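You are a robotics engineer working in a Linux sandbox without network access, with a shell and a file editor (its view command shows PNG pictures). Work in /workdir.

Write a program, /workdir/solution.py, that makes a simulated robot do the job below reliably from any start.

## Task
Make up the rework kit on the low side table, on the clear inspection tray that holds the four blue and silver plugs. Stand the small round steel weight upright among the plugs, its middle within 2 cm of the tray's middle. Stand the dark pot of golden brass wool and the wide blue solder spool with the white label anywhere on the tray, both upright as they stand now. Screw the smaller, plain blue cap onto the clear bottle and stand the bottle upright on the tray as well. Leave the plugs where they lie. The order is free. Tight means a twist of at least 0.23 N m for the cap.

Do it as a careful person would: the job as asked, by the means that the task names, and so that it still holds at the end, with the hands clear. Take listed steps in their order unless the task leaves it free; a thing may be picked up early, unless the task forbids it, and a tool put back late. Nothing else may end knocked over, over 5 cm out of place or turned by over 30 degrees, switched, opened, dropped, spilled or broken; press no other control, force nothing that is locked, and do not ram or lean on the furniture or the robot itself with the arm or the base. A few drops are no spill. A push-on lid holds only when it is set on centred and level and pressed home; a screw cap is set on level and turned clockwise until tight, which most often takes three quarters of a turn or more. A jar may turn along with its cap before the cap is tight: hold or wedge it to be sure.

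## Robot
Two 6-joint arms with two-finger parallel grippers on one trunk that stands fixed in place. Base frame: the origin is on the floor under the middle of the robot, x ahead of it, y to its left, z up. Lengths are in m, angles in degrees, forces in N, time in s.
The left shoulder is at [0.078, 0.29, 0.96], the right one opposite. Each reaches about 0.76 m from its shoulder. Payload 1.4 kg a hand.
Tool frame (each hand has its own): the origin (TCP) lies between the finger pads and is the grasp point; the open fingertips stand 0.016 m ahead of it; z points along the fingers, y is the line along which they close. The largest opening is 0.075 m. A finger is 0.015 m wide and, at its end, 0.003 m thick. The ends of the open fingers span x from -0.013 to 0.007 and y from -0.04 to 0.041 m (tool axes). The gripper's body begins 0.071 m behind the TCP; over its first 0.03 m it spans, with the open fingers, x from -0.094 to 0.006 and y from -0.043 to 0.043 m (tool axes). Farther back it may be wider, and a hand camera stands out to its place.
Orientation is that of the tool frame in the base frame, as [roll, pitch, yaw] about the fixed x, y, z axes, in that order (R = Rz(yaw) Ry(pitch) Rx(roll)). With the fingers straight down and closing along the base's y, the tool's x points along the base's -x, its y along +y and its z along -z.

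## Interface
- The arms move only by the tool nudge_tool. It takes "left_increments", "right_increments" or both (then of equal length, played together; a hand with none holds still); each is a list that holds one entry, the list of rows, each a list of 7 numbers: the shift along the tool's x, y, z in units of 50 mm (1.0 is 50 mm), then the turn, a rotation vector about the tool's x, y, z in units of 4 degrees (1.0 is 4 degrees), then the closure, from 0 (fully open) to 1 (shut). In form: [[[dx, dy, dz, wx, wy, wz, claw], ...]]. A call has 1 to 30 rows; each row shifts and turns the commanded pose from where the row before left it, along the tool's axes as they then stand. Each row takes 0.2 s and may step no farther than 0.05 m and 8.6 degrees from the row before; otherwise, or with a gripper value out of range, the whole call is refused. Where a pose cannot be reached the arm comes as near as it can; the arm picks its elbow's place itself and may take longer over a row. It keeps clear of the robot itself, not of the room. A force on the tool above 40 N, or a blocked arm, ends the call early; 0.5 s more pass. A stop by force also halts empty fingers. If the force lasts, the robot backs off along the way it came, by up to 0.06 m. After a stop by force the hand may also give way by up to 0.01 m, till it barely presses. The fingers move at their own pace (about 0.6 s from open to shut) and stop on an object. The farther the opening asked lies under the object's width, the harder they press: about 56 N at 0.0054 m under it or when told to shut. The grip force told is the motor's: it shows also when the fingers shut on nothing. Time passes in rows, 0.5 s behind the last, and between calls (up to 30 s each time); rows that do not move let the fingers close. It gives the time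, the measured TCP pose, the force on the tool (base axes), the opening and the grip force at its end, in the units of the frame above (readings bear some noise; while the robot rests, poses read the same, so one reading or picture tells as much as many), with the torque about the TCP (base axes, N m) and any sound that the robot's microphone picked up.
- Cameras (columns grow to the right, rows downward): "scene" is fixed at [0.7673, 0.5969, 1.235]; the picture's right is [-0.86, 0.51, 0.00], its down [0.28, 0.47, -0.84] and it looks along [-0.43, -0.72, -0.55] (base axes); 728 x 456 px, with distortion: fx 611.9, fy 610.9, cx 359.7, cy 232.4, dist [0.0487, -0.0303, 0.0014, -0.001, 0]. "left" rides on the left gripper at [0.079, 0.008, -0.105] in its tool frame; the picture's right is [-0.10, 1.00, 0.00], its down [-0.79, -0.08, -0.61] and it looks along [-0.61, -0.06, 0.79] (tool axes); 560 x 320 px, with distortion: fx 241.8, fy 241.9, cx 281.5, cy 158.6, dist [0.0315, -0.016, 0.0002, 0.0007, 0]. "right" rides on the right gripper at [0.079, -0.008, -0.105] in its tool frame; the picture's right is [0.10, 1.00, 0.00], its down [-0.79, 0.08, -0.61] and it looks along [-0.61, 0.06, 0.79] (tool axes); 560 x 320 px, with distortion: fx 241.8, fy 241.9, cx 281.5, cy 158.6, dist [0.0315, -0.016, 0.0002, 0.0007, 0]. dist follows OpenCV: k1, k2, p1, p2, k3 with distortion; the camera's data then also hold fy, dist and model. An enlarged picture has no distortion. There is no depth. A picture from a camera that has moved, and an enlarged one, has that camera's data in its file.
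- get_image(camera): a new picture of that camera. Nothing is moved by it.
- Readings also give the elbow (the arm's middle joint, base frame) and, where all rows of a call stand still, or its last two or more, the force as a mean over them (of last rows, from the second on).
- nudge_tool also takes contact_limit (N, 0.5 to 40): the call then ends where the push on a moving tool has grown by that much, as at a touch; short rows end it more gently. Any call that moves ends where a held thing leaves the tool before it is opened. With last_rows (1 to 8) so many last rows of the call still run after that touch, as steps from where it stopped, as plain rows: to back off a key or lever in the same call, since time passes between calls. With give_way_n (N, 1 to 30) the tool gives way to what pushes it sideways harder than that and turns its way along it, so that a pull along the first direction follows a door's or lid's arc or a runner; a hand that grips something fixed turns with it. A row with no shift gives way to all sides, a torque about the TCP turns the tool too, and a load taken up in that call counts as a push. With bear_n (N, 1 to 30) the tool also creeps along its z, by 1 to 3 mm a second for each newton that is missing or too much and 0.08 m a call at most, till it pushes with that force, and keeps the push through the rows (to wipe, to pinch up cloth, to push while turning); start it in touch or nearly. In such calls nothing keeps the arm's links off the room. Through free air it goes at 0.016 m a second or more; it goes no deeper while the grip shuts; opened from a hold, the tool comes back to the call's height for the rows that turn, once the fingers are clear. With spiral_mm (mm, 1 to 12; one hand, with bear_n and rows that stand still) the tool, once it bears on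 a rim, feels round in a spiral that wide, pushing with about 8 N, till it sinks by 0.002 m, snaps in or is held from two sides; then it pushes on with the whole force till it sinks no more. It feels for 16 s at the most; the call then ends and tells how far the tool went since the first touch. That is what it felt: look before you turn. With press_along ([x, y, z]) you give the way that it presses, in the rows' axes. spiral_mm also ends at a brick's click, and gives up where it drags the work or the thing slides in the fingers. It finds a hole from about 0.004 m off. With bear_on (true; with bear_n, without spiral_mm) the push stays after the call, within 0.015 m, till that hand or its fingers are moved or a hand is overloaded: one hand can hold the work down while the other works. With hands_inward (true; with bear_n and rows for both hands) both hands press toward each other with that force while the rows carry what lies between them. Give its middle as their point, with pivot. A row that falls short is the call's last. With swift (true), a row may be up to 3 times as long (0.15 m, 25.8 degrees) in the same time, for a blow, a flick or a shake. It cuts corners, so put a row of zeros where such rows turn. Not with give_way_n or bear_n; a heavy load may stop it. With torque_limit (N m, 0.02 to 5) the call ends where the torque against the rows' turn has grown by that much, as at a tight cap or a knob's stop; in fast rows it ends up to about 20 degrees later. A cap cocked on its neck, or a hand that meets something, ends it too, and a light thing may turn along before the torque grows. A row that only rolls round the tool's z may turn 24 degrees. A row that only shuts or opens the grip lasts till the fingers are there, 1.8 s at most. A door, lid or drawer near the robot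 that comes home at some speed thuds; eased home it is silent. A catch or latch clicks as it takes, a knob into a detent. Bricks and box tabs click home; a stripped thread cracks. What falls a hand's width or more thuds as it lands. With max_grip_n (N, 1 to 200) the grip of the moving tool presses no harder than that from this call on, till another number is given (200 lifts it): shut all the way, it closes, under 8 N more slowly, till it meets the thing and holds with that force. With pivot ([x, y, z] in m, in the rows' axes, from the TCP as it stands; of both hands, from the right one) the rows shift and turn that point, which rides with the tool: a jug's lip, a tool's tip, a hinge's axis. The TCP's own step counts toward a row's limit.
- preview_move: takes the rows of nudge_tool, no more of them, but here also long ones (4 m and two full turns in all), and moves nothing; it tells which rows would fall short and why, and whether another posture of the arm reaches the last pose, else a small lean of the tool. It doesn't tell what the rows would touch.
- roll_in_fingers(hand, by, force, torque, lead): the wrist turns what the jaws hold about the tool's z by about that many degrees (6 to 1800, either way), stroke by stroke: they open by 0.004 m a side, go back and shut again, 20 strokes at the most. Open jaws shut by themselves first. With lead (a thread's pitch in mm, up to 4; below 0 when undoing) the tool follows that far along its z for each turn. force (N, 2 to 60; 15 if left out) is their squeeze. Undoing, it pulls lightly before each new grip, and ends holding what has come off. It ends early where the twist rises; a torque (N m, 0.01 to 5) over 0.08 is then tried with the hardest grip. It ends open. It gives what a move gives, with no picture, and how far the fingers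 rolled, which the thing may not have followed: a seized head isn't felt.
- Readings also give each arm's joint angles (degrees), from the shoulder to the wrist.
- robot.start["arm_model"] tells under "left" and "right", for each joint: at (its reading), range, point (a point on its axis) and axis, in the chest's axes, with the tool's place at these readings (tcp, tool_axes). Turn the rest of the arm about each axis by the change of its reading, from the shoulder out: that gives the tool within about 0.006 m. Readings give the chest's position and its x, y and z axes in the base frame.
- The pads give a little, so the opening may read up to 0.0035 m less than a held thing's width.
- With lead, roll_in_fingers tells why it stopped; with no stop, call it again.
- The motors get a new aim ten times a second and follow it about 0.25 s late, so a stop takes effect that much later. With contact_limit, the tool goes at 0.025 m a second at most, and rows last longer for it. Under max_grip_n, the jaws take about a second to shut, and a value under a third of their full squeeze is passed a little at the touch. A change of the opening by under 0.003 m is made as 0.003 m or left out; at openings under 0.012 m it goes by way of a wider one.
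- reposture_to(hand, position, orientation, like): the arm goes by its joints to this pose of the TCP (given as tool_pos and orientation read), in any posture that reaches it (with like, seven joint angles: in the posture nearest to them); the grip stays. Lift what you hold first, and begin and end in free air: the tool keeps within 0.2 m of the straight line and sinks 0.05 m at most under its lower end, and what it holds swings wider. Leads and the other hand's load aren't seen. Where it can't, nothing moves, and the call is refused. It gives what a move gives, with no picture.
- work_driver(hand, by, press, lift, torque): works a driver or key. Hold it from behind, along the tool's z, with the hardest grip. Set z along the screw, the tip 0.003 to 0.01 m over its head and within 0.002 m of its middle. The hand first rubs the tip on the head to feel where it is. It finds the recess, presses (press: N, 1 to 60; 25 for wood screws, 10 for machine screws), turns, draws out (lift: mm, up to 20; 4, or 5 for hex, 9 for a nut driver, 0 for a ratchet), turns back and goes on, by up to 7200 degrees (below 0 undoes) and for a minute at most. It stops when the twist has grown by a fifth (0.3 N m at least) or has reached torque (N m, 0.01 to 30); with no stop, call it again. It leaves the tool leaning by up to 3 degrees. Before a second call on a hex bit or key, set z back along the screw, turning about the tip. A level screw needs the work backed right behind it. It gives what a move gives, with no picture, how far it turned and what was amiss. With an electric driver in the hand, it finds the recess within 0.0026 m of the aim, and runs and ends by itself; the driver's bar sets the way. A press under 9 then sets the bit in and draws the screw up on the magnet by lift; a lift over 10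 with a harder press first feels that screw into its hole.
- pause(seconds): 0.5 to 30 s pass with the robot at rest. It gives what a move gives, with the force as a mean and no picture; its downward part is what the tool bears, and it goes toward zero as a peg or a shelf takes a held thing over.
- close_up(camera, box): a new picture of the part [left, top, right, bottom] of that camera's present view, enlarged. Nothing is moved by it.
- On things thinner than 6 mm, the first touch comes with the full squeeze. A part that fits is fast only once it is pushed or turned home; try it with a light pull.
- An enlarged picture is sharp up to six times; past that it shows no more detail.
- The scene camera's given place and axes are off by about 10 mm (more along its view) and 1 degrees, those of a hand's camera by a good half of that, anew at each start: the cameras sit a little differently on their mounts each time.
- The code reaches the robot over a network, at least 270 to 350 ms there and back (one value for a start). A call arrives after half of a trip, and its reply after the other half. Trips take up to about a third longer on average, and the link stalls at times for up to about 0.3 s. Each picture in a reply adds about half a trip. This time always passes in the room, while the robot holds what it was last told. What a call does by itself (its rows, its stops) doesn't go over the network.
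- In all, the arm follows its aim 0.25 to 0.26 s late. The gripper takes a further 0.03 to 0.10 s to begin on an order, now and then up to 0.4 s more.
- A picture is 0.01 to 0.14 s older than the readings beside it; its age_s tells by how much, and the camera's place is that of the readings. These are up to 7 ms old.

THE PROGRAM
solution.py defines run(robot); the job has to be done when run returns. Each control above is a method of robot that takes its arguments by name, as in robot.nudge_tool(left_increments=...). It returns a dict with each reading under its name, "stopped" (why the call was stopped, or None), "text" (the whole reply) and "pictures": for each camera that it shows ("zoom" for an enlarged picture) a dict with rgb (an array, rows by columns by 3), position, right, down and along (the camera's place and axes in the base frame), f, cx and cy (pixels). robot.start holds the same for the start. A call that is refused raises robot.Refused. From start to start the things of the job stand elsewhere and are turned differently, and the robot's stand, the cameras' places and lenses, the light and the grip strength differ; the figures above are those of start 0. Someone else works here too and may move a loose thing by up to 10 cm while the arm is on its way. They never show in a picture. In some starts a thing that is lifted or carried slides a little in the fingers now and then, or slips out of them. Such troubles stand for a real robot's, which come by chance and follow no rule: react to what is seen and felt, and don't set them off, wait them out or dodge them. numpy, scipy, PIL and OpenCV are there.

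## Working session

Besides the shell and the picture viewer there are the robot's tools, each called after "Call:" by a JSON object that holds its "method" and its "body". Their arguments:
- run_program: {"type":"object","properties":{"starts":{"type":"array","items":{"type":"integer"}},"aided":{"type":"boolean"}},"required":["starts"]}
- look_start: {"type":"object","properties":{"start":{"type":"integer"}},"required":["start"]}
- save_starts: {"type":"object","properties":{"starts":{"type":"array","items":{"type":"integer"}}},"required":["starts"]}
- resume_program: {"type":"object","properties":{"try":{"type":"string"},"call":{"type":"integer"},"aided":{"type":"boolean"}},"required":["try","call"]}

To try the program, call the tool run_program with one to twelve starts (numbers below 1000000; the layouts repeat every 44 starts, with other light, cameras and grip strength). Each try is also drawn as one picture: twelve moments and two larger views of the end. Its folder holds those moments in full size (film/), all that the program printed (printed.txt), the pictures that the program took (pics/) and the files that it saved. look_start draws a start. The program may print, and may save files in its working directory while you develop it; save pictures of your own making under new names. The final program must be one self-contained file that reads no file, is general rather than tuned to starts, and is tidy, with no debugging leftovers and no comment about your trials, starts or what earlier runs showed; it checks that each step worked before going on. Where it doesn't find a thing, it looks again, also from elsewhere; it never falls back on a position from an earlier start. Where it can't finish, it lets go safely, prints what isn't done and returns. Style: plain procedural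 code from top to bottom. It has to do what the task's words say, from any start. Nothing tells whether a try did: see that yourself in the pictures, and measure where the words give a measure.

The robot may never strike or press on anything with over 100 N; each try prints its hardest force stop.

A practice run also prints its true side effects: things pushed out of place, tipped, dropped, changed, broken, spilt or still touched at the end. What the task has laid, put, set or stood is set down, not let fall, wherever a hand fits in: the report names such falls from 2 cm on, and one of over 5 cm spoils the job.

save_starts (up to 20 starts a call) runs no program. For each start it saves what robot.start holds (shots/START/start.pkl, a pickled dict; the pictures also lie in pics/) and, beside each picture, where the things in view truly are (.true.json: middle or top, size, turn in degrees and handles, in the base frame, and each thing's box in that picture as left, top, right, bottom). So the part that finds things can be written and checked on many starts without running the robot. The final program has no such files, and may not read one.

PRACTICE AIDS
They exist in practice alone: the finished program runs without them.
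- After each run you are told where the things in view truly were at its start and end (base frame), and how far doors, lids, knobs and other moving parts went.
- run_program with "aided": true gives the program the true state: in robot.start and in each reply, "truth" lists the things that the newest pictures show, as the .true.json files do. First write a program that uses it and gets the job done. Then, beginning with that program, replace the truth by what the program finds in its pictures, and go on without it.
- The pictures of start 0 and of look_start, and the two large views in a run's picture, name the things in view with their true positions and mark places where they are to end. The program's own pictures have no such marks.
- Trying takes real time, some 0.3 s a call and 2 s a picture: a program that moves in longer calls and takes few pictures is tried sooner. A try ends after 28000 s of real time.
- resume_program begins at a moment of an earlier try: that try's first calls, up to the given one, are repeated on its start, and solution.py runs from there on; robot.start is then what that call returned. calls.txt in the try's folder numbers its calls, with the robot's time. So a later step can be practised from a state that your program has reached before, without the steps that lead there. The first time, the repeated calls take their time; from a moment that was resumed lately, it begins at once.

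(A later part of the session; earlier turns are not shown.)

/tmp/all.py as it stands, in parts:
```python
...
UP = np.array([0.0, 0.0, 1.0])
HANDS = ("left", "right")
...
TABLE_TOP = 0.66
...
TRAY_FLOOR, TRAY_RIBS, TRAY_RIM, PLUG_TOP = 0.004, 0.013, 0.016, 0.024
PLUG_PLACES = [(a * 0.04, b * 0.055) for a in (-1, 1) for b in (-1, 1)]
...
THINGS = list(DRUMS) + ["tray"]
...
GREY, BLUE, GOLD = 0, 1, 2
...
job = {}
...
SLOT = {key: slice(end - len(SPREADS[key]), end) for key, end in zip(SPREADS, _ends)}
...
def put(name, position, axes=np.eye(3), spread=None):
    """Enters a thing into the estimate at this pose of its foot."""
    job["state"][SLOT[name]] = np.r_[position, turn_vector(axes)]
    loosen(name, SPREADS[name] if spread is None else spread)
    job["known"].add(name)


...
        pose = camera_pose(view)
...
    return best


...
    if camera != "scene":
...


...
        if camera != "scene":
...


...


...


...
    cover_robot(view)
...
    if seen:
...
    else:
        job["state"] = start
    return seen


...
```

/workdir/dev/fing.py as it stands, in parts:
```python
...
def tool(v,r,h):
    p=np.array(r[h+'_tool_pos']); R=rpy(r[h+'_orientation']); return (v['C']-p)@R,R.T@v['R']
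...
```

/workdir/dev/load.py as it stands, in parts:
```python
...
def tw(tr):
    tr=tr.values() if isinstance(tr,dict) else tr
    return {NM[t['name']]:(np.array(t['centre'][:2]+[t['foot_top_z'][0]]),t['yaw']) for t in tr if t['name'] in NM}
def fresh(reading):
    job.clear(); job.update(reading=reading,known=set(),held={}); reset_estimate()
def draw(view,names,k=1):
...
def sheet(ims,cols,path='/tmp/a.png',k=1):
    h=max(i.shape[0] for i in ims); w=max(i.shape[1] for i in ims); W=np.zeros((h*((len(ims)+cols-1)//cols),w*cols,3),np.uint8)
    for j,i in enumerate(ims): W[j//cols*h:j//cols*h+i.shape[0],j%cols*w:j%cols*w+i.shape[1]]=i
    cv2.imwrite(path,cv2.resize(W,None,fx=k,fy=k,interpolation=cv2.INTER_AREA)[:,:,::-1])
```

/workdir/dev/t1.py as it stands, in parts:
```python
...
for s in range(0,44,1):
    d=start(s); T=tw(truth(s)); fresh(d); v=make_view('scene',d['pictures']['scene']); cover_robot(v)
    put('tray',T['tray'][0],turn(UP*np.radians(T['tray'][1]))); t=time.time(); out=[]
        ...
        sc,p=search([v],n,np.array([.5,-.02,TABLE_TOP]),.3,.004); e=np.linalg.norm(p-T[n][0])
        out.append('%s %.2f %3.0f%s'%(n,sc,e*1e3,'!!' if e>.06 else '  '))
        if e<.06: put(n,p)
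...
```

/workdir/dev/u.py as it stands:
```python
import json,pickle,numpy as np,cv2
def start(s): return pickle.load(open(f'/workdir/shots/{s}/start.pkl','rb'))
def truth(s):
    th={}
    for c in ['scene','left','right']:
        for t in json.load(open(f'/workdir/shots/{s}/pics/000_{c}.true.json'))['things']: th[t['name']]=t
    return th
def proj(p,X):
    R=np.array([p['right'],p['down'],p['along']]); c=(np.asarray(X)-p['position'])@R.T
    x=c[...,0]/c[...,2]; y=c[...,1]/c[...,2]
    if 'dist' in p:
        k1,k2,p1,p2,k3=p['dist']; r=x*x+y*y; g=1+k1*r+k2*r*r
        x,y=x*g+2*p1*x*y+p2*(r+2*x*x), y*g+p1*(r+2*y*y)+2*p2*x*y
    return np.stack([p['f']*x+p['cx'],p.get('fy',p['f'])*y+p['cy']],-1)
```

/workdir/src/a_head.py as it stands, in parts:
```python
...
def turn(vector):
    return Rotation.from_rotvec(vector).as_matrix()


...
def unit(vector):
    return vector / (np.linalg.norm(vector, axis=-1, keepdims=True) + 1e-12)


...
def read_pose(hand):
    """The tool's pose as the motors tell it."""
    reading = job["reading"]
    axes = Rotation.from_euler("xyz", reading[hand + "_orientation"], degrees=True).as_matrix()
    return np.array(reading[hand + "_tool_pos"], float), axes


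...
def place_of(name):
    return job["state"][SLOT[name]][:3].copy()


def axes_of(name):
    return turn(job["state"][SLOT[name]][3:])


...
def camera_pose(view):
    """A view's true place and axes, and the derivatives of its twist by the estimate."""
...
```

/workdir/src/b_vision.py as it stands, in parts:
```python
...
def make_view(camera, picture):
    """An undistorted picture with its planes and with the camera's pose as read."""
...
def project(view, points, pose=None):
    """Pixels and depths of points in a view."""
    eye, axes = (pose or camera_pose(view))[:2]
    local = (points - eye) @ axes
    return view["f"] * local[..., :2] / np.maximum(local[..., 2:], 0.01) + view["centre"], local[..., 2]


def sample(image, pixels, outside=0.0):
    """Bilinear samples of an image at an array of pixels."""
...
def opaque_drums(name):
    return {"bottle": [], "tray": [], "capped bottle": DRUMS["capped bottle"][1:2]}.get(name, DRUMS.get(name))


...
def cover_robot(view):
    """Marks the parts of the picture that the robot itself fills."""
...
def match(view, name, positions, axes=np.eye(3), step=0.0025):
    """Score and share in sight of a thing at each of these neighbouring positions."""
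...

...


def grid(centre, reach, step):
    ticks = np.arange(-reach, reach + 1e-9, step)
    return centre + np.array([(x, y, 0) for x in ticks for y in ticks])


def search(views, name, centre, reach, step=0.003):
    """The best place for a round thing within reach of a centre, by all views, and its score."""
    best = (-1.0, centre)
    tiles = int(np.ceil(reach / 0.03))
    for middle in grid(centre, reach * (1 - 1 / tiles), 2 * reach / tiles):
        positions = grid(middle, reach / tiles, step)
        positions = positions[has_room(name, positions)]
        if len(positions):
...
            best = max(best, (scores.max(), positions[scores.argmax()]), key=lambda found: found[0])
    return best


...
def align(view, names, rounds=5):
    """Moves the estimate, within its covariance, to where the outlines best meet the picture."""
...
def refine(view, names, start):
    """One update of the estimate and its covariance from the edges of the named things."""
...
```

```bash
cd /workdir; ls src dev; cd src; cat > d_look.py <<'E'


# ----------------------------------------------------------------------------------------------
# Looking
# ----------------------------------------------------------------------------------------------
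# The least score at which a thing counts as seen where it was, and as found somewhere else.
SEEN_SCORE = {"cap": 0.5, "spool": 0.5, "pot": 0.55, "weight": 0.27, "bottle": 0.27, "capped bottle": 0.5,
              "tray": 0.3}
FOUND_SCORE = {"cap": 0.68, "spool": 0.62, "pot": 0.72, "weight": 0.42, "bottle": 0.42, "capped bottle": 0.68,
               "tray": 0.45}


def search_tray(views, centre, reach):
    """The tray's best pose: its four blue plugs suggest poses, and its rim and ribs decide."""
    positions, step = grid(centre, reach, 0.006), np.radians(4)
    yaws, suggested = np.arange(0, np.pi, step), []
    plugs = np.array([(x, y + d, PLUG_TOP - 0.006) for x, y in PLUG_PLACES for d in (-0.01, 0.01)])
    around = np.array([(x + d, y, PLUG_TOP - 0.006) for x, y in PLUG_PLACES for d in (-0.03, 0.03)])
    for view in views:
        pose = camera_pose(view)
        blue = (view["planes"][..., BLUE] > 0.25 * view["planes"][..., GREY] + 8) & (view["covered"] == 0)
        blur = 0.006 * view["f"] / np.linalg.norm(centre - pose[0])
        blue = np.minimum(cv2.GaussianBlur(blue.astype(np.float32), (0, 0), blur), 0.3)
        scores = np.array([[sample(blue, project(view, positions[:, None] + points @ turn(UP * yaw).T, pose)[0]).sum(1)
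                            for points in (plugs, around)] for yaw in yaws])
        scores = scores[:, 0] - scores[:, 1]
        for _ in range(12):
            k, i = np.unravel_index(scores.argmax(), scores.shape)
            suggested.append((positions[i], yaws[k]))
            scores[np.ix_(abs(np.sin(yaws - yaws[k])) < 0.2, np.linalg.norm(positions - positions[i], axis=1) < 0.025)] = -9
    best = (-1.0, centre, 0.0)
    for position, yaw in suggested:
        near = grid(position, 0.012, 0.004)
        for angle in yaw + np.radians([-6, -3, 0, 3, 6]):
            scores = joint_scores(views, "tray", near, turn(UP * angle), 0.005)
            best = max(best, (scores.max(), near[scores.argmax()], angle), key=lambda found: found[0])
    return best


def frame_box(camera, points, margin):
    """The part of a camera's view, in its pixels, that holds these points with a margin (m)."""
    view = dict(job["lens"][camera])
    if camera != "scene":
        position, axes = view["tool"] = read_pose(camera)
        view["place"], view["axes"] = position + axes @ view["place"], axes @ view["axes"]
    pixels, depths = project(view, np.array(points))
    pad = margin * view["f"] / np.maximum(depths, 0.05)[:, None]
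    size = np.array(view["size"], float)
    low, high = np.clip((pixels - pad).min(0), 0, size), np.clip((pixels + pad).max(0), 0, size)
    half = size / 2 * np.clip(((high - low) / size).max(), 0.2, 1)
    middle = np.clip((low + high) / 2, half, size - half)
    return [int(round(value)) for value in np.r_[middle - half, middle + half]]


def note_lenses(start):
    """Keeps each camera's lens, and its place in the base frame or on its tool."""
    job["lens"] = {}
    for camera, picture in start["pictures"].items():
        view = make_view(camera, picture)
        lens = {key: view[key] for key in ("camera", "f", "centre", "place", "axes")}
        if camera != "scene":
            position, axes = view["tool"]
            lens["place"], lens["axes"] = (view["place"] - position) @ axes, axes.T @ view["axes"]
        job["lens"][camera] = dict(lens, size=picture["rgb"].shape[1::-1])


def take(camera, points=None, margin=0.04):
    """A new view from a camera: all of it, or enlarged around some points."""
    box = [0, 0, *job["lens"][camera]["size"]] if points is None else frame_box(camera, points, margin)
    return make_view(camera, job["robot"].close_up(camera=camera, box=box)["pictures"]["zoom"])


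def standing():
    return [name for name in THINGS if name in job["known"] and name not in job["held"].values()]


def where_seen(view, name, reach=0.009):
    """Score, share in sight and position of the best match close to a thing's estimate."""
    positions = grid(place_of(name), reach, 0.0015)
    scores, shares = match(view, name, positions, axes_of(name), 0.002)
    best = scores.argmax()
    return scores[best], shares[best], positions[best]


def absorb(view):
    """Updates the estimate from a view. Returns the things that it shows where they should be."""
    start, fresh_covered = job["state"].copy(), view["covered"].copy()
    fingers = [] if view["camera"] == "scene" else ["fingers"]
    if fingers and job["cover"].diagonal()[SLOT[view["camera"] + " mount"]][:3].max() > 0.002 ** 2:
        align(view, fingers)
        refine(view, fingers, start)
        start, fingers = job["state"].copy(), []
    view["covered"], view["fields"] = fresh_covered, {}
    cover_robot(view)
    align(view, standing())
    seen, eye = [], camera_pose(view)[0]
    for name in standing():
        score, share, position = where_seen(view, name)
        sideways = np.linalg.norm(np.cross(position - place_of(name), unit(position - eye)))
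        if score > SEEN_SCORE[name] * min(share / 0.6, 1) and share > 0.25 and sideways < 0.005:
            seen.append(name)
    if seen:
        refine(view, seen + fingers, start)
    else:
        job["state"] = start
    return seen


def look_over_table():
    """Finds the tray and the things from the scene camera's and the hands' present views."""
    middle = np.array([0.52, 0.0, TABLE_TOP])
    views = job["first views"]
    scene = views[0]
    cover_robot(scene)
    score, position, yaw = search_tray([scene], middle + [0.08, 0, 0], 0.27)
    if score > SEEN_SCORE["tray"]:
        put("tray", position, turn(UP * yaw))
    for name in ("spool", "pot", "cap"):
        score, position = search([scene], name, middle, 0.36, 0.004)
        if score > SEEN_SCORE[name]:
            put(name, position)
    for view in views:
        absorb(view)
E
python3 - <<'E'
import re
s=open('b_vision.py').read()
old=s[s.index("            scores, shares = np.array([match(view, name, positions, step=step)"):s.index("            best = max(best, (scores.max(), positions[scores.argmax()])")]
s=s.replace(old,"            scores = joint_scores(views, name, positions, np.eye(3), step)\n")
s=s.replace('''def grid(centre''','''def joint_scores(views, name, positions, axes, step):
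    """The mean score over the views, each counting as far as it has the thing in sight."""
    scores, shares = np.array([match(view, name, positions, axes, step) for view in views]).transpose(1, 0, 2)
    return scores.sum(0) / np.maximum(np.minimum(shares / 0.6, 1).sum(0), 1)


def grid(centre''')
open('b_vision.py','w').write(s)
E
cd ../dev; cat > t2.py <<'E'
from load import *
ims=[];M=[]
for s in range(0,44,1):
    d=start(s); T=tw(truth(s)); fresh(d); t=time.time()
    V=job['first views']=[make_view(c,d['pictures'][c]) for c in('scene','left','right')]
    look_over_table(); out=[]
    for n in ['tray','spool','cap','pot']:
        out.append('%s %3.0f'%(n[:2],np.linalg.norm(place_of(n)-T[n][0])*1e3) if n in job['known'] else n+' NONE')
    out.append('yaw %4.1f'%((np.degrees(job['state'][SLOT['tray']][5])-T['tray'][1]+90)%180-90))
    for n in ['bottle','weight']:
        sc,p=search(V,n,np.array([.5,-.02,TABLE_TOP]),.33,.003); e=np.linalg.norm(p-T[n][0])
        out.append('%s %.2f %3.0f%s'%(n,sc,e*1e3,'!!' if e>.04 else '  '))
        if e<.04: put(n,p)
    out+=[' '.join('%.2f'%where_seen(v,n)[0] for n in ['tray','spool','cap','pot'])+' |' for v in V]
    M+=[job['state'][SLOT[h+' mount']]*1e3 for h in HANDS]
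    print(s,*out,'%.1fs'%(time.time()-t))
    if s in(0,9,36): ims+=[draw(v,standing()+(['fingers'] if v['camera']!='scene' else [])) for v in V[1:]]
print(np.mean(M,0),np.std(M,0))
sheet(ims,2)
E
python3 t2.py
```

```text
dev:
cal1.pkl
cal1.py
cal2.py
fing.py
fit0.py
kin.py
load.py
play.py
t1.py
u.py

src:
a_head.py
b_vision.py
c_body.py
0 tr   7 sp   6 ca   5 po   6 yaw -0.0 bottle 0.54   3   weight 0.57   6   0.87 0.87 0.85 0.93 | 0.81 0.89 0.89 0.96 | 0.69 0.85 0.84 0.94 | 5.2s
1 tr   7 sp   6 ca   5 po   5 yaw  0.0 bottle 0.65   7   weight 0.58 307!! 0.84 0.87 0.88 0.95 | 0.74 0.88 0.88 0.96 | 0.50 0.88 0.86 0.94 | 4.8s
2 tr   5 sp   3 ca   3 po   1 yaw  0.9 bottle 0.62   4   weight 0.54   2   0.87 0.89 0.87 0.93 | 0.80 0.88 0.89 0.96 | 0.58 0.88 0.87 0.93 | 4.7s
3 tr   5 sp   6 ca   5 po   3 yaw  0.2 bottle 0.76   6   weight 0.58   2   0.89 0.89 0.86 0.93 | 0.84 0.50 0.90 0.95 | 0.86 0.00 0.89 0.95 | 4.7s
4 tr   6 sp   9 ca   9 po   8 yaw -0.4 bottle 0.58   9   weight 0.50   8   0.70 0.85 0.79 0.89 | 0.47 0.88 0.88 0.96 | 0.69 0.83 0.86 0.57 | 4.6s
5 tr   4 sp   1 ca   1 po   1 yaw  0.1 bottle 0.89   2   weight 0.57   2   0.74 0.90 0.87 0.93 | 0.44 0.11 0.00 0.95 | 0.66 0.57 0.92 0.96 | 4.7s
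6 tr   6 sp   5 ca   3 po   5 yaw  0.1 bottle 0.50   5   weight 0.50   2   0.87 0.84 0.84 0.94 | 0.42 0.00 0.86 0.67 | 0.42 0.50 0.87 0.95 | 4.8s
7 tr   2 sp   3 ca   5 po   5 yaw  0.8 bottle 0.57   2   weight 0.56   4   0.88 0.88 0.88 0.94 | 0.79 0.33 0.79 0.95 | 0.44 0.86 0.89 0.94 | 4.6s
8 tr   7 sp   9 ca   9 po   9 yaw -0.2 bottle 0.66   8   weight 0.51   7   0.86 0.89 0.87 0.92 | 0.83 0.90 0.89 0.94 | 0.58 0.88 0.86 0.93 | 4.8s
9 tr   2 sp   4 ca   3 po   3 yaw -0.4 bottle 0.75   4   weight 0.53   3   0.67 0.87 0.54 0.92 | 0.80 0.25 0.00 0.94 | 0.42 0.88 0.85 0.83 | 5.0s
10 tr   8 sp   7 ca   6 po   5 yaw  0.4 bottle 0.64   8   weight 0.58   6   0.82 0.87 0.84 0.94 | 0.84 0.14 0.00 0.92 | 0.75 0.88 0.66 0.92 | 4.7s
11 tr   6 sp   5 ca   6 po   7 yaw  0.3 bottle 0.73   5   weight 0.59   7   0.89 0.90 0.86 0.94 | 0.85 0.89 0.00 0.94 | 0.86 0.49 0.87 0.93 | 4.7s
12 tr   4 sp   2 ca   2 po   4 yaw  0.1 bottle 0.55   1   weight 0.56   2   0.78 0.84 0.84 0.92 | 0.86 0.89 0.62 0.94 | 0.85 0.82 0.92 0.94 | 4.6s
13 tr   5 sp   5 ca   4 po   4 yaw  0.0 bottle 0.50   2   weight 0.61   5   0.86 0.85 0.84 0.95 | 0.44 0.00 0.89 0.94 | 0.39 0.00 0.86 0.94 | 4.5s
14 tr   4 sp   6 ca   8 po   7 yaw -0.7 bottle 0.62   9   weight 0.52   8   0.88 0.87 0.87 0.93 | 0.67 0.89 0.88 0.95 | 0.78 0.87 0.84 0.94 | 4.7s
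15 tr   2 sp   0 ca   2 po   2 yaw -0.5 bottle 0.67   2   weight 0.45   3   0.50 0.81 0.79 0.90 | 0.39 0.89 0.88 0.95 | 0.59 0.81 0.75 0.94 | 4.9s
16 tr   3 sp   3 ca   4 po   3 yaw  0.5 bottle 0.57   7   weight 0.45   3   0.83 0.85 0.81 0.94 | 0.20 0.05 0.89 0.95 | 0.68 0.87 0.87 0.94 | 4.8s
17 tr  11 sp  11 ca  10 po   9 yaw -0.6 bottle 0.51  11   weight 0.55   9   0.86 0.89 0.89 0.93 | 0.66 0.86 0.89 0.93 | 0.35 0.86 0.84 0.72 | 4.8s
18 tr  11 sp   7 ca   6 po   6 yaw -1.0 bottle 0.65   6   weight 0.62   6   0.89 0.90 0.87 0.91 | 0.82 0.89 0.00 0.95 | 0.88 0.00 0.90 0.94 | 4.7s
19 tr   5 sp   3 ca   1 po   1 yaw  0.7 bottle 0.60   5   weight 0.56   2   0.84 0.86 0.90 0.94 | 0.23 0.80 0.89 0.93 | 0.43 0.73 0.85 0.92 | 4.8s
20 tr   4 sp   3 ca   4 po   4 yaw -0.0 bottle 0.71   6   weight 0.55   4   0.78 0.90 0.87 0.94 | 0.25 0.87 0.44 0.94 | 0.30 0.88 0.89 0.95 | 4.7s
21 tr   2 sp   1 ca   0 po   1 yaw -0.9 bottle 0.60   4   weight 0.36   1   0.87 0.80 0.86 0.93 | 0.29 0.00 0.00 0.14 | 0.46 0.90 0.84 0.95 | 4.9s
22 tr   5 sp   4 ca   4 po   3 yaw  0.3 bottle 0.64   8   weight 0.58   3   0.79 0.86 0.88 0.94 | 0.62 0.91 0.88 0.95 | 0.36 0.52 0.84 0.92 | 4.6s
23 tr  10 sp   8 ca   7 po   7 yaw  0.4 bottle 0.64   7   weight 0.53   5   0.84 0.90 0.87 0.95 | 0.85 0.27 0.88 0.94 | 0.38 0.88 0.89 0.61 | 4.5s
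24 tray NONE sp   6 ca   6 po   7 yaw 45.0 bottle 0.51   7   weight 0.56   7   0.05 0.79 0.81 0.91 | 0.00 0.33 0.87 0.86 | 0.00 0.65 0.87 0.95 | 4.8s
25 tr   1 sp   2 ca   3 po   2 yaw  0.5 bottle 0.60   2   weight 0.46   1   0.65 0.84 0.78 0.89 | 0.74 0.86 0.88 0.95 | 0.50 0.87 0.86 0.93 | 4.5s
26 tr   4 sp   4 ca   3 po   2 yaw  0.4 bottle 0.68   5   weight 0.57   2   0.87 0.89 0.87 0.92 | 0.64 0.90 0.89 0.87 | 0.47 0.85 0.84 0.90 | 4.6s
27 tr  14 sp  14 ca  15 po  14 yaw  0.9 bottle 0.57  17   weight 0.45  11   0.88 0.87 0.89 0.91 | 0.70 0.86 0.88 0.95 | 0.45 0.86 0.87 0.94 | 4.6s
28 tr   6 sp   4 ca   2 po   3 yaw  0.4 bottle 0.67   3   weight 0.50 380!! 0.75 0.81 0.86 0.92 | 0.69 0.16 0.87 0.91 | 0.60 0.87 0.88 0.85 | 4.8s
29 tr   5 sp   3 ca   2 po   4 yaw -1.2 bottle 0.50   4   weight 0.56   3   0.83 0.86 0.87 0.92 | 0.84 0.88 0.88 0.94 | 0.76 0.86 0.84 0.92 | 5.1s
30 tr  10 sp   9 ca   9 po   7 yaw  0.2 bottle 0.57  10   weight 0.50   8   0.87 0.89 0.88 0.93 | 0.40 0.61 0.89 0.96 | 0.62 0.88 0.85 0.92 | 5.0s
31 tr   3 sp   6 ca   8 po   7 yaw  1.3 bottle 0.65   8   weight 0.54   8   0.86 0.89 0.87 0.92 | 0.13 0.01 0.90 0.95 | 0.80 0.90 0.88 0.94 | 4.8s
32 tr   9 sp   7 ca   7 po   7 yaw  0.3 bottle 0.72   6   weight 0.55   8   0.76 0.85 0.82 0.92 | 0.81 0.84 0.62 0.91 | 0.33 0.87 0.86 0.06 | 4.9s
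33 tr   4 sp   3 ca   3 po   3 yaw  0.1 bottle 0.56   1   weight 0.46   4   0.81 0.87 0.87 0.92 | 0.31 0.83 0.88 0.94 | 0.36 0.53 0.84 0.93 | 5.0s
34 tr  13 sp  12 ca  11 po  11 yaw -0.1 bottle 0.72  10   weight 0.54  12   0.85 0.89 0.89 0.95 | 0.82 0.86 0.89 0.95 | 0.47 0.88 0.88 0.94 | 4.9s
35 tr   4 sp   3 ca   5 po   6 yaw  0.7 bottle 0.76   2   weight 0.59   4   0.89 0.87 0.86 0.93 | 0.86 0.63 0.87 0.94 | 0.87 0.87 0.88 0.94 | 4.9s
36 tr   9 sp  10 ca  10 po  11 yaw -0.0 bottle 0.58   9   weight 0.54  10   0.87 0.88 0.88 0.92 | 0.75 0.87 0.88 0.93 | 0.27 0.59 0.87 0.92 | 5.0s
37 tr   8 sp   7 ca   8 po  10 yaw -0.7 bottle 0.69   7   weight 0.53 353!! 0.59 0.87 0.85 0.90 | 0.60 0.89 0.88 0.96 | 0.44 0.85 0.86 0.94 | 4.8s
38 tr   7 sp   9 ca   9 po   7 yaw  0.3 bottle 0.52   9   weight 0.41   6   0.83 0.58 0.85 0.88 | 0.22 0.87 0.87 0.88 | 0.73 0.88 0.86 0.95 | 4.9s
39 tr   8 sp   6 ca   5 po   5 yaw  0.4 bottle 0.60   9   weight 0.54   5   0.85 0.89 0.88 0.94 | 0.30 0.00 0.88 0.96 | 0.17 0.86 0.85 0.17 | 4.7s
40 tr  12 sp  11 ca  10 po  10 yaw -0.1 bottle 0.60  11   weight 0.53  10   0.84 0.88 0.87 0.87 | 0.75 0.85 0.88 0.93 | 0.39 0.80 0.85 0.93 | 4.5s
41 tr  11 sp  10 ca   9 po  11 yaw -0.4 bottle 0.70   8   weight 0.50  10   0.77 0.87 0.75 0.88 | 0.64 0.88 0.88 0.94 | 0.53 0.87 0.86 0.93 | 4.5s
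42 tr   2 sp   3 ca   4 po   5 yaw -0.2 bottle 0.69   4   weight 0.52   4   0.86 0.87 0.88 0.93 | 0.80 0.89 0.88 0.92 | 0.52 0.87 0.83 0.89 | 4.8s
43 tr   6 sp   5 ca   5 po   4 yaw  0.1 bottle 0.63   4   weight 0.51   6   0.81 0.88 0.86 0.93 | 0.73 0.86 0.88 0.92 | 0.35 0.87 0.84 0.83 | 4.9s
[-1.47  0.38 -0.92 -0.92 -0.33  0.16] [4.79 3.45 5.38 4.64 3.7  3.36]
```

View /tmp/a.png

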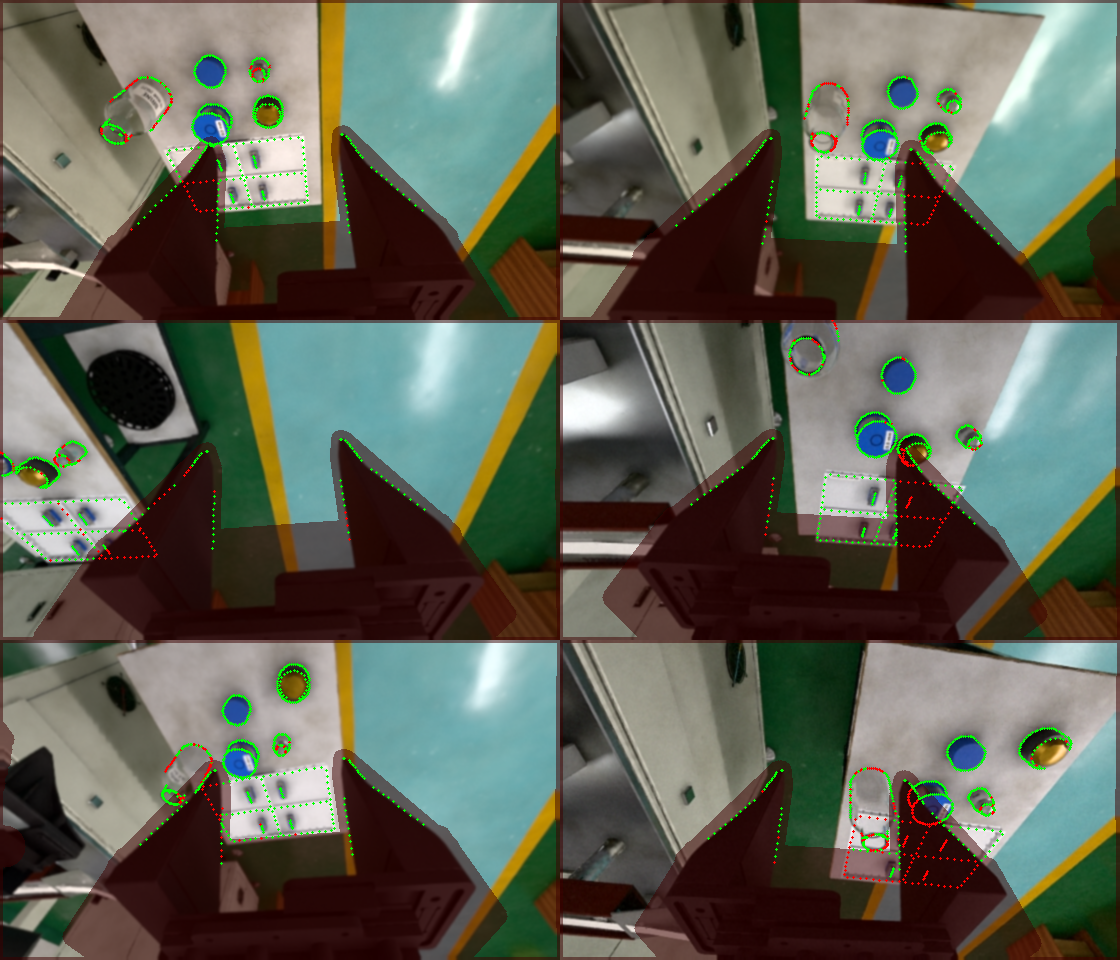

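```bash
cd /workdir; ls; ls src dev runs; wc -l src/*; cat src/a_head.py
```

```text
dev
pics
runs
shots
solution.py
src
start0
summ.py
summ2.py
dev:
cal1.pkl
cal1.py
cal2.py
fing.py
fit0.py
kin.py
load.py
play.py
t1.py
t2.py
u.py

runs:
004_start0
005_start0
005_start19
005_start36
005_start9
006_start19
007_start19
007_start4

src:
a_head.py
b_vision.py
c_body.py
d_look.py
  205 src/a_head.py
  375 src/b_vision.py
   39 src/c_body.py
  123 src/d_look.py
  742 total
"""Makes up the rework kit on the inspection tray."""
import itertools

import cv2
import numpy as np
from scipy.spatial.transform import Rotation

# ----------------------------------------------------------------------------------------------
# Dimensions (metres and degrees)
# ----------------------------------------------------------------------------------------------
UP = np.array([0.0, 0.0, 1.0])
HANDS = ("left", "right")
ARM_BASE = {"left": np.array([0.06, 0.3, 0.96]), "right": np.array([0.06, -0.3, 0.96])}
SHOULDER_OUT, UPPER_ARM, FOREARM, WRIST_LINK, ELBOW_BEND = 0.02, 0.264, 0.2522, 0.074, 13.75
WRIST_TO_TCP = np.array([0.0435, 0.0, 0.1666])
CAMERA_ON_TOOL = np.array([0.079, 0.0, -0.105])
FULL_OPENING = 0.075

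TABLE_TOP = 0.66
TRAY_HALF = np.array([0.151, 0.106])
TRAY_FLOOR, TRAY_RIBS, TRAY_RIM, PLUG_TOP = 0.004, 0.013, 0.016, 0.024
PLUG_PLACES = [(a * 0.04, b * 0.055) for a in (-1, 1) for b in (-1, 1)]

# Each round thing is a stack of drums: radius, bottom, top.
DRUMS = {
    "cap": [(0.0235, 0.0, 0.026)],
    "spool": [(0.0338, 0.037, 0.04), (0.0338, 0.0, 0.003), (0.029, 0.003, 0.037)],
    "pot": [(0.0275, 0.0, 0.025), (0.02, 0.025, 0.036)],
    "weight": [(0.0158, 0.0, 0.027), (0.0096, 0.036, 0.043), (0.005, 0.027, 0.036)],
    "bottle": [(0.035, 0.0, 0.09), (0.018, 0.113, 0.136), (0.029, 0.09, 0.113)],
    "capped bottle": [(0.035, 0.0, 0.09), (0.0235, 0.113, 0.139), (0.029, 0.09, 0.113)],
}
THINGS = list(DRUMS) + ["tray"]

# Picture planes, and the drums whose outline shows in them: drum, plane, contrast (0: either way).
GREY, BLUE, GOLD = 0, 1, 2
OUTLINES = {
    "cap": [(0, BLUE, 1)],
    "spool": [(0, BLUE, 1), (1, BLUE, 1)],
    "pot": [(0, GREY, -1)],
    "weight": [(0, GREY, 0), (1, GREY, 0)],
    "bottle": [(0, GREY, 0)],
    "capped bottle": [(1, BLUE, 1)],
}

# All that the program knows: the robot, its last readings, the estimate and its covariance, ...
job = {}


# ----------------------------------------------------------------------------------------------
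# Geometry of the arms
# ----------------------------------------------------------------------------------------------
def turn(vector):
    return Rotation.from_rotvec(vector).as_matrix()


def turn_vector(matrix):
    return Rotation.from_matrix(matrix).as_rotvec()


def level(angle):
    """The level unit vector(s) at this angle (radians) from the x axis."""
    return np.stack([np.cos(angle), np.sin(angle), np.zeros_like(angle, dtype=float)], -1)


def unit(vector):
    return vector / (np.linalg.norm(vector, axis=-1, keepdims=True) + 1e-12)


def tool_axes(heading, tilt):
    """Fingers leaning from straight down toward the heading, closing along a level line."""
    ahead, lean = level(np.radians(heading)), np.radians(tilt)
    z = ahead * np.sin(lean) - UP * np.cos(lean)
    y = np.cross(UP, ahead)
    return np.column_stack([np.cross(y, z), y, z])


def posture(hand, position, axes):
    """Inverse kinematics for one pose or many: joint angles, joint places and joint axes."""
    wrist = position - axes @ WRIST_TO_TCP
    base = ARM_BASE[hand] + 0 * wrist
    swing = np.arctan2((wrist - base)[..., 1], (wrist - base)[..., 0])
    out, across, z = level(swing), level(swing + np.pi / 2), axes[..., 2] + 0 * wrist
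    side = (z * across).sum(-1)
    link = unit(z - side[..., None] * across)
    shoulder, fourth = base + SHOULDER_OUT * out, wrist - WRIST_LINK * link
    far, high = ((fourth - shoulder) * out).sum(-1), (fourth - shoulder)[..., 2]
    cosine = (far ** 2 + high ** 2 - UPPER_ARM ** 2 - FOREARM ** 2) / (2 * UPPER_ARM * FOREARM)
    bend = np.arccos(np.clip(cosine, -1, 1))
    lift = np.arctan2(far, high) - np.arctan2(FOREARM * np.sin(bend), UPPER_ARM + FOREARM * np.cos(bend))
    elbow = shoulder + UPPER_ARM * (np.sin(lift)[..., None] * out + np.cos(lift)[..., None] * UP)
    pitch = np.arctan2((link * out).sum(-1), link[..., 2]) % (2 * np.pi)
    fifth = np.cross(across, link)
    roll = np.arctan2((axes[..., 0] * np.cross(z, fifth)).sum(-1), (axes[..., 0] * fifth).sum(-1))
    bend = bend + np.radians(ELBOW_BEND)
    angles = np.degrees(np.stack([swing, lift, bend, pitch - lift - bend, np.arcsin(side), roll], -1))
    places = np.stack([base, shoulder, elbow, fourth, wrist, wrist], -2)
    directions = np.stack([UP + 0 * wrist, across, across, across, fifth, z], -2)
    return angles, places, directions, UPPER_ARM + FOREARM - np.hypot(far, high)


def read_pose(hand):
    """The tool's pose as the motors tell it."""
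    reading = job["reading"]
    axes = Rotation.from_euler("xyz", reading[hand + "_orientation"], degrees=True).as_matrix()
    return np.array(reading[hand + "_tool_pos"], float), axes


# ----------------------------------------------------------------------------------------------
# The estimate: errors of the arms and cameras, and the poses of the things, with one covariance
# ----------------------------------------------------------------------------------------------
SPREADS = {"scene": [0.012] * 3 + [0.02] * 3}
for _hand in HANDS:
    SPREADS[_hand + " joints"] = np.radians([1.0, 2.0, 2.0, 3.0, 3.0, 4.0])
    SPREADS[_hand + " play"] = np.radians([0.15, 0.12, 0.15, 0.25, 0.25, 0.25])
    SPREADS[_hand + " sag"] = np.radians([1.0, 1.0, 1.0])
    SPREADS[_hand + " mount"] = [0.005] * 3 + [0.009] * 3
for _name in THINGS:
    SPREADS[_name] = [0.03, 0.03, 0.0003, 0.002, 0.002, 0.1 if _name == "tray" else 0.002]
_ends = np.cumsum([len(spread) for spread in SPREADS.values()])
SLOT = {key: slice(end - len(SPREADS[key]), end) for key, end in zip(SPREADS, _ends)}
STATE_SIZE = _ends[-1]
USUAL_SAG = np.radians([0.7, 0.5, 2.0])


def reset_estimate():
    job["state"] = np.zeros(STATE_SIZE)
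    job["cover"] = np.diag(np.concatenate(list(SPREADS.values())) ** 2)
    for hand in HANDS:
        job["state"][SLOT[hand + " sag"]] = USUAL_SAG


def loosen(key, spread):
    """Forgets how this part of the estimate hangs on the others, and gives it a new spread."""
    job["cover"][SLOT[key], :] = 0
    job["cover"][:, SLOT[key]] = 0
    job["cover"][SLOT[key], SLOT[key]] = np.diag(np.square(spread))


def put(name, position, axes=np.eye(3), spread=None):
    """Enters a thing into the estimate at this pose of its foot."""
    job["state"][SLOT[name]] = np.r_[position, turn_vector(axes)]
    loosen(name, SPREADS[name] if spread is None else spread)
    job["known"].add(name)


def place_of(name):
    return job["state"][SLOT[name]][:3].copy()


def axes_of(name):
    return turn(job["state"][SLOT[name]][3:])


def arm_error(hand, position, axes):
    """The rigid motion (turn, shift) from a read pose to the true one, and its derivatives."""
    state = job["state"]
    _, places, directions, _ = posture(hand, position, axes)
    hand_mass, arm_mass = position - axes @ [0.04, 0, 0.15], (places[2] + places[3]) / 2
    load = np.array([(1.2 * (hand_mass - places[j]) + 1.5 * (j < 3) * (arm_mass - places[j]))
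                     @ np.cross(directions[j], UP) for j in (1, 2, 3)])
    errors = state[SLOT[hand + " joints"]] + state[SLOT[hand + " play"]]
    errors[1:4] += state[SLOT[hand + " sag"]] * load
    spin, shift, twists = np.eye(3), np.zeros(3), np.zeros((6, 6))
    for j in range(6):
        place, direction = spin @ places[j] + shift, spin @ directions[j]
        twists[:, j] = np.r_[np.cross(place, direction), direction]
        step = turn(direction * errors[j])
        spin, shift = step @ spin, step @ (shift - place) + place
    slopes = np.zeros((6, STATE_SIZE))
    slopes[:, SLOT[hand + " joints"]] = slopes[:, SLOT[hand + " play"]] = twists
    slopes[:, SLOT[hand + " sag"]] = twists[:, 1:4] * load
    return spin, shift, slopes


def true_pose(hand):
    position, axes = read_pose(hand)
    spin, shift, _ = arm_error(hand, position, axes)
    return spin @ position + shift, spin @ axes


def motor_pose(hand, position, axes):
    """The pose that the motors have to read for the tool to be truly at this one."""
    read = position, axes
    for _ in range(4):
        spin, shift, _ = arm_error(hand, *read)
        read = spin.T @ (position - shift), spin.T @ axes
    return read


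def camera_pose(view):
    """A view's true place and axes, and the derivatives of its twist by the estimate."""
    state, camera = job["state"], view["camera"]
    if camera == "scene":
        key, frame = "scene", np.eye(3)
        spin, shift, slopes = np.eye(3), np.zeros(3), np.zeros((6, STATE_SIZE))
    else:
        key, frame = camera + " mount", view["tool"][1]
        spin, shift, slopes = arm_error(camera, *view["tool"])
    error = state[SLOT[key]]
    eye = spin @ (view["place"] + frame @ error[:3]) + shift
    axes = spin @ turn(frame @ error[3:]) @ view["axes"]
    frame = spin @ frame
    slopes[:, SLOT[key]] = np.block([[frame, np.cross(eye, frame.T).T], [np.zeros((3, 3)), frame]])
    return eye, axes, slopes
```

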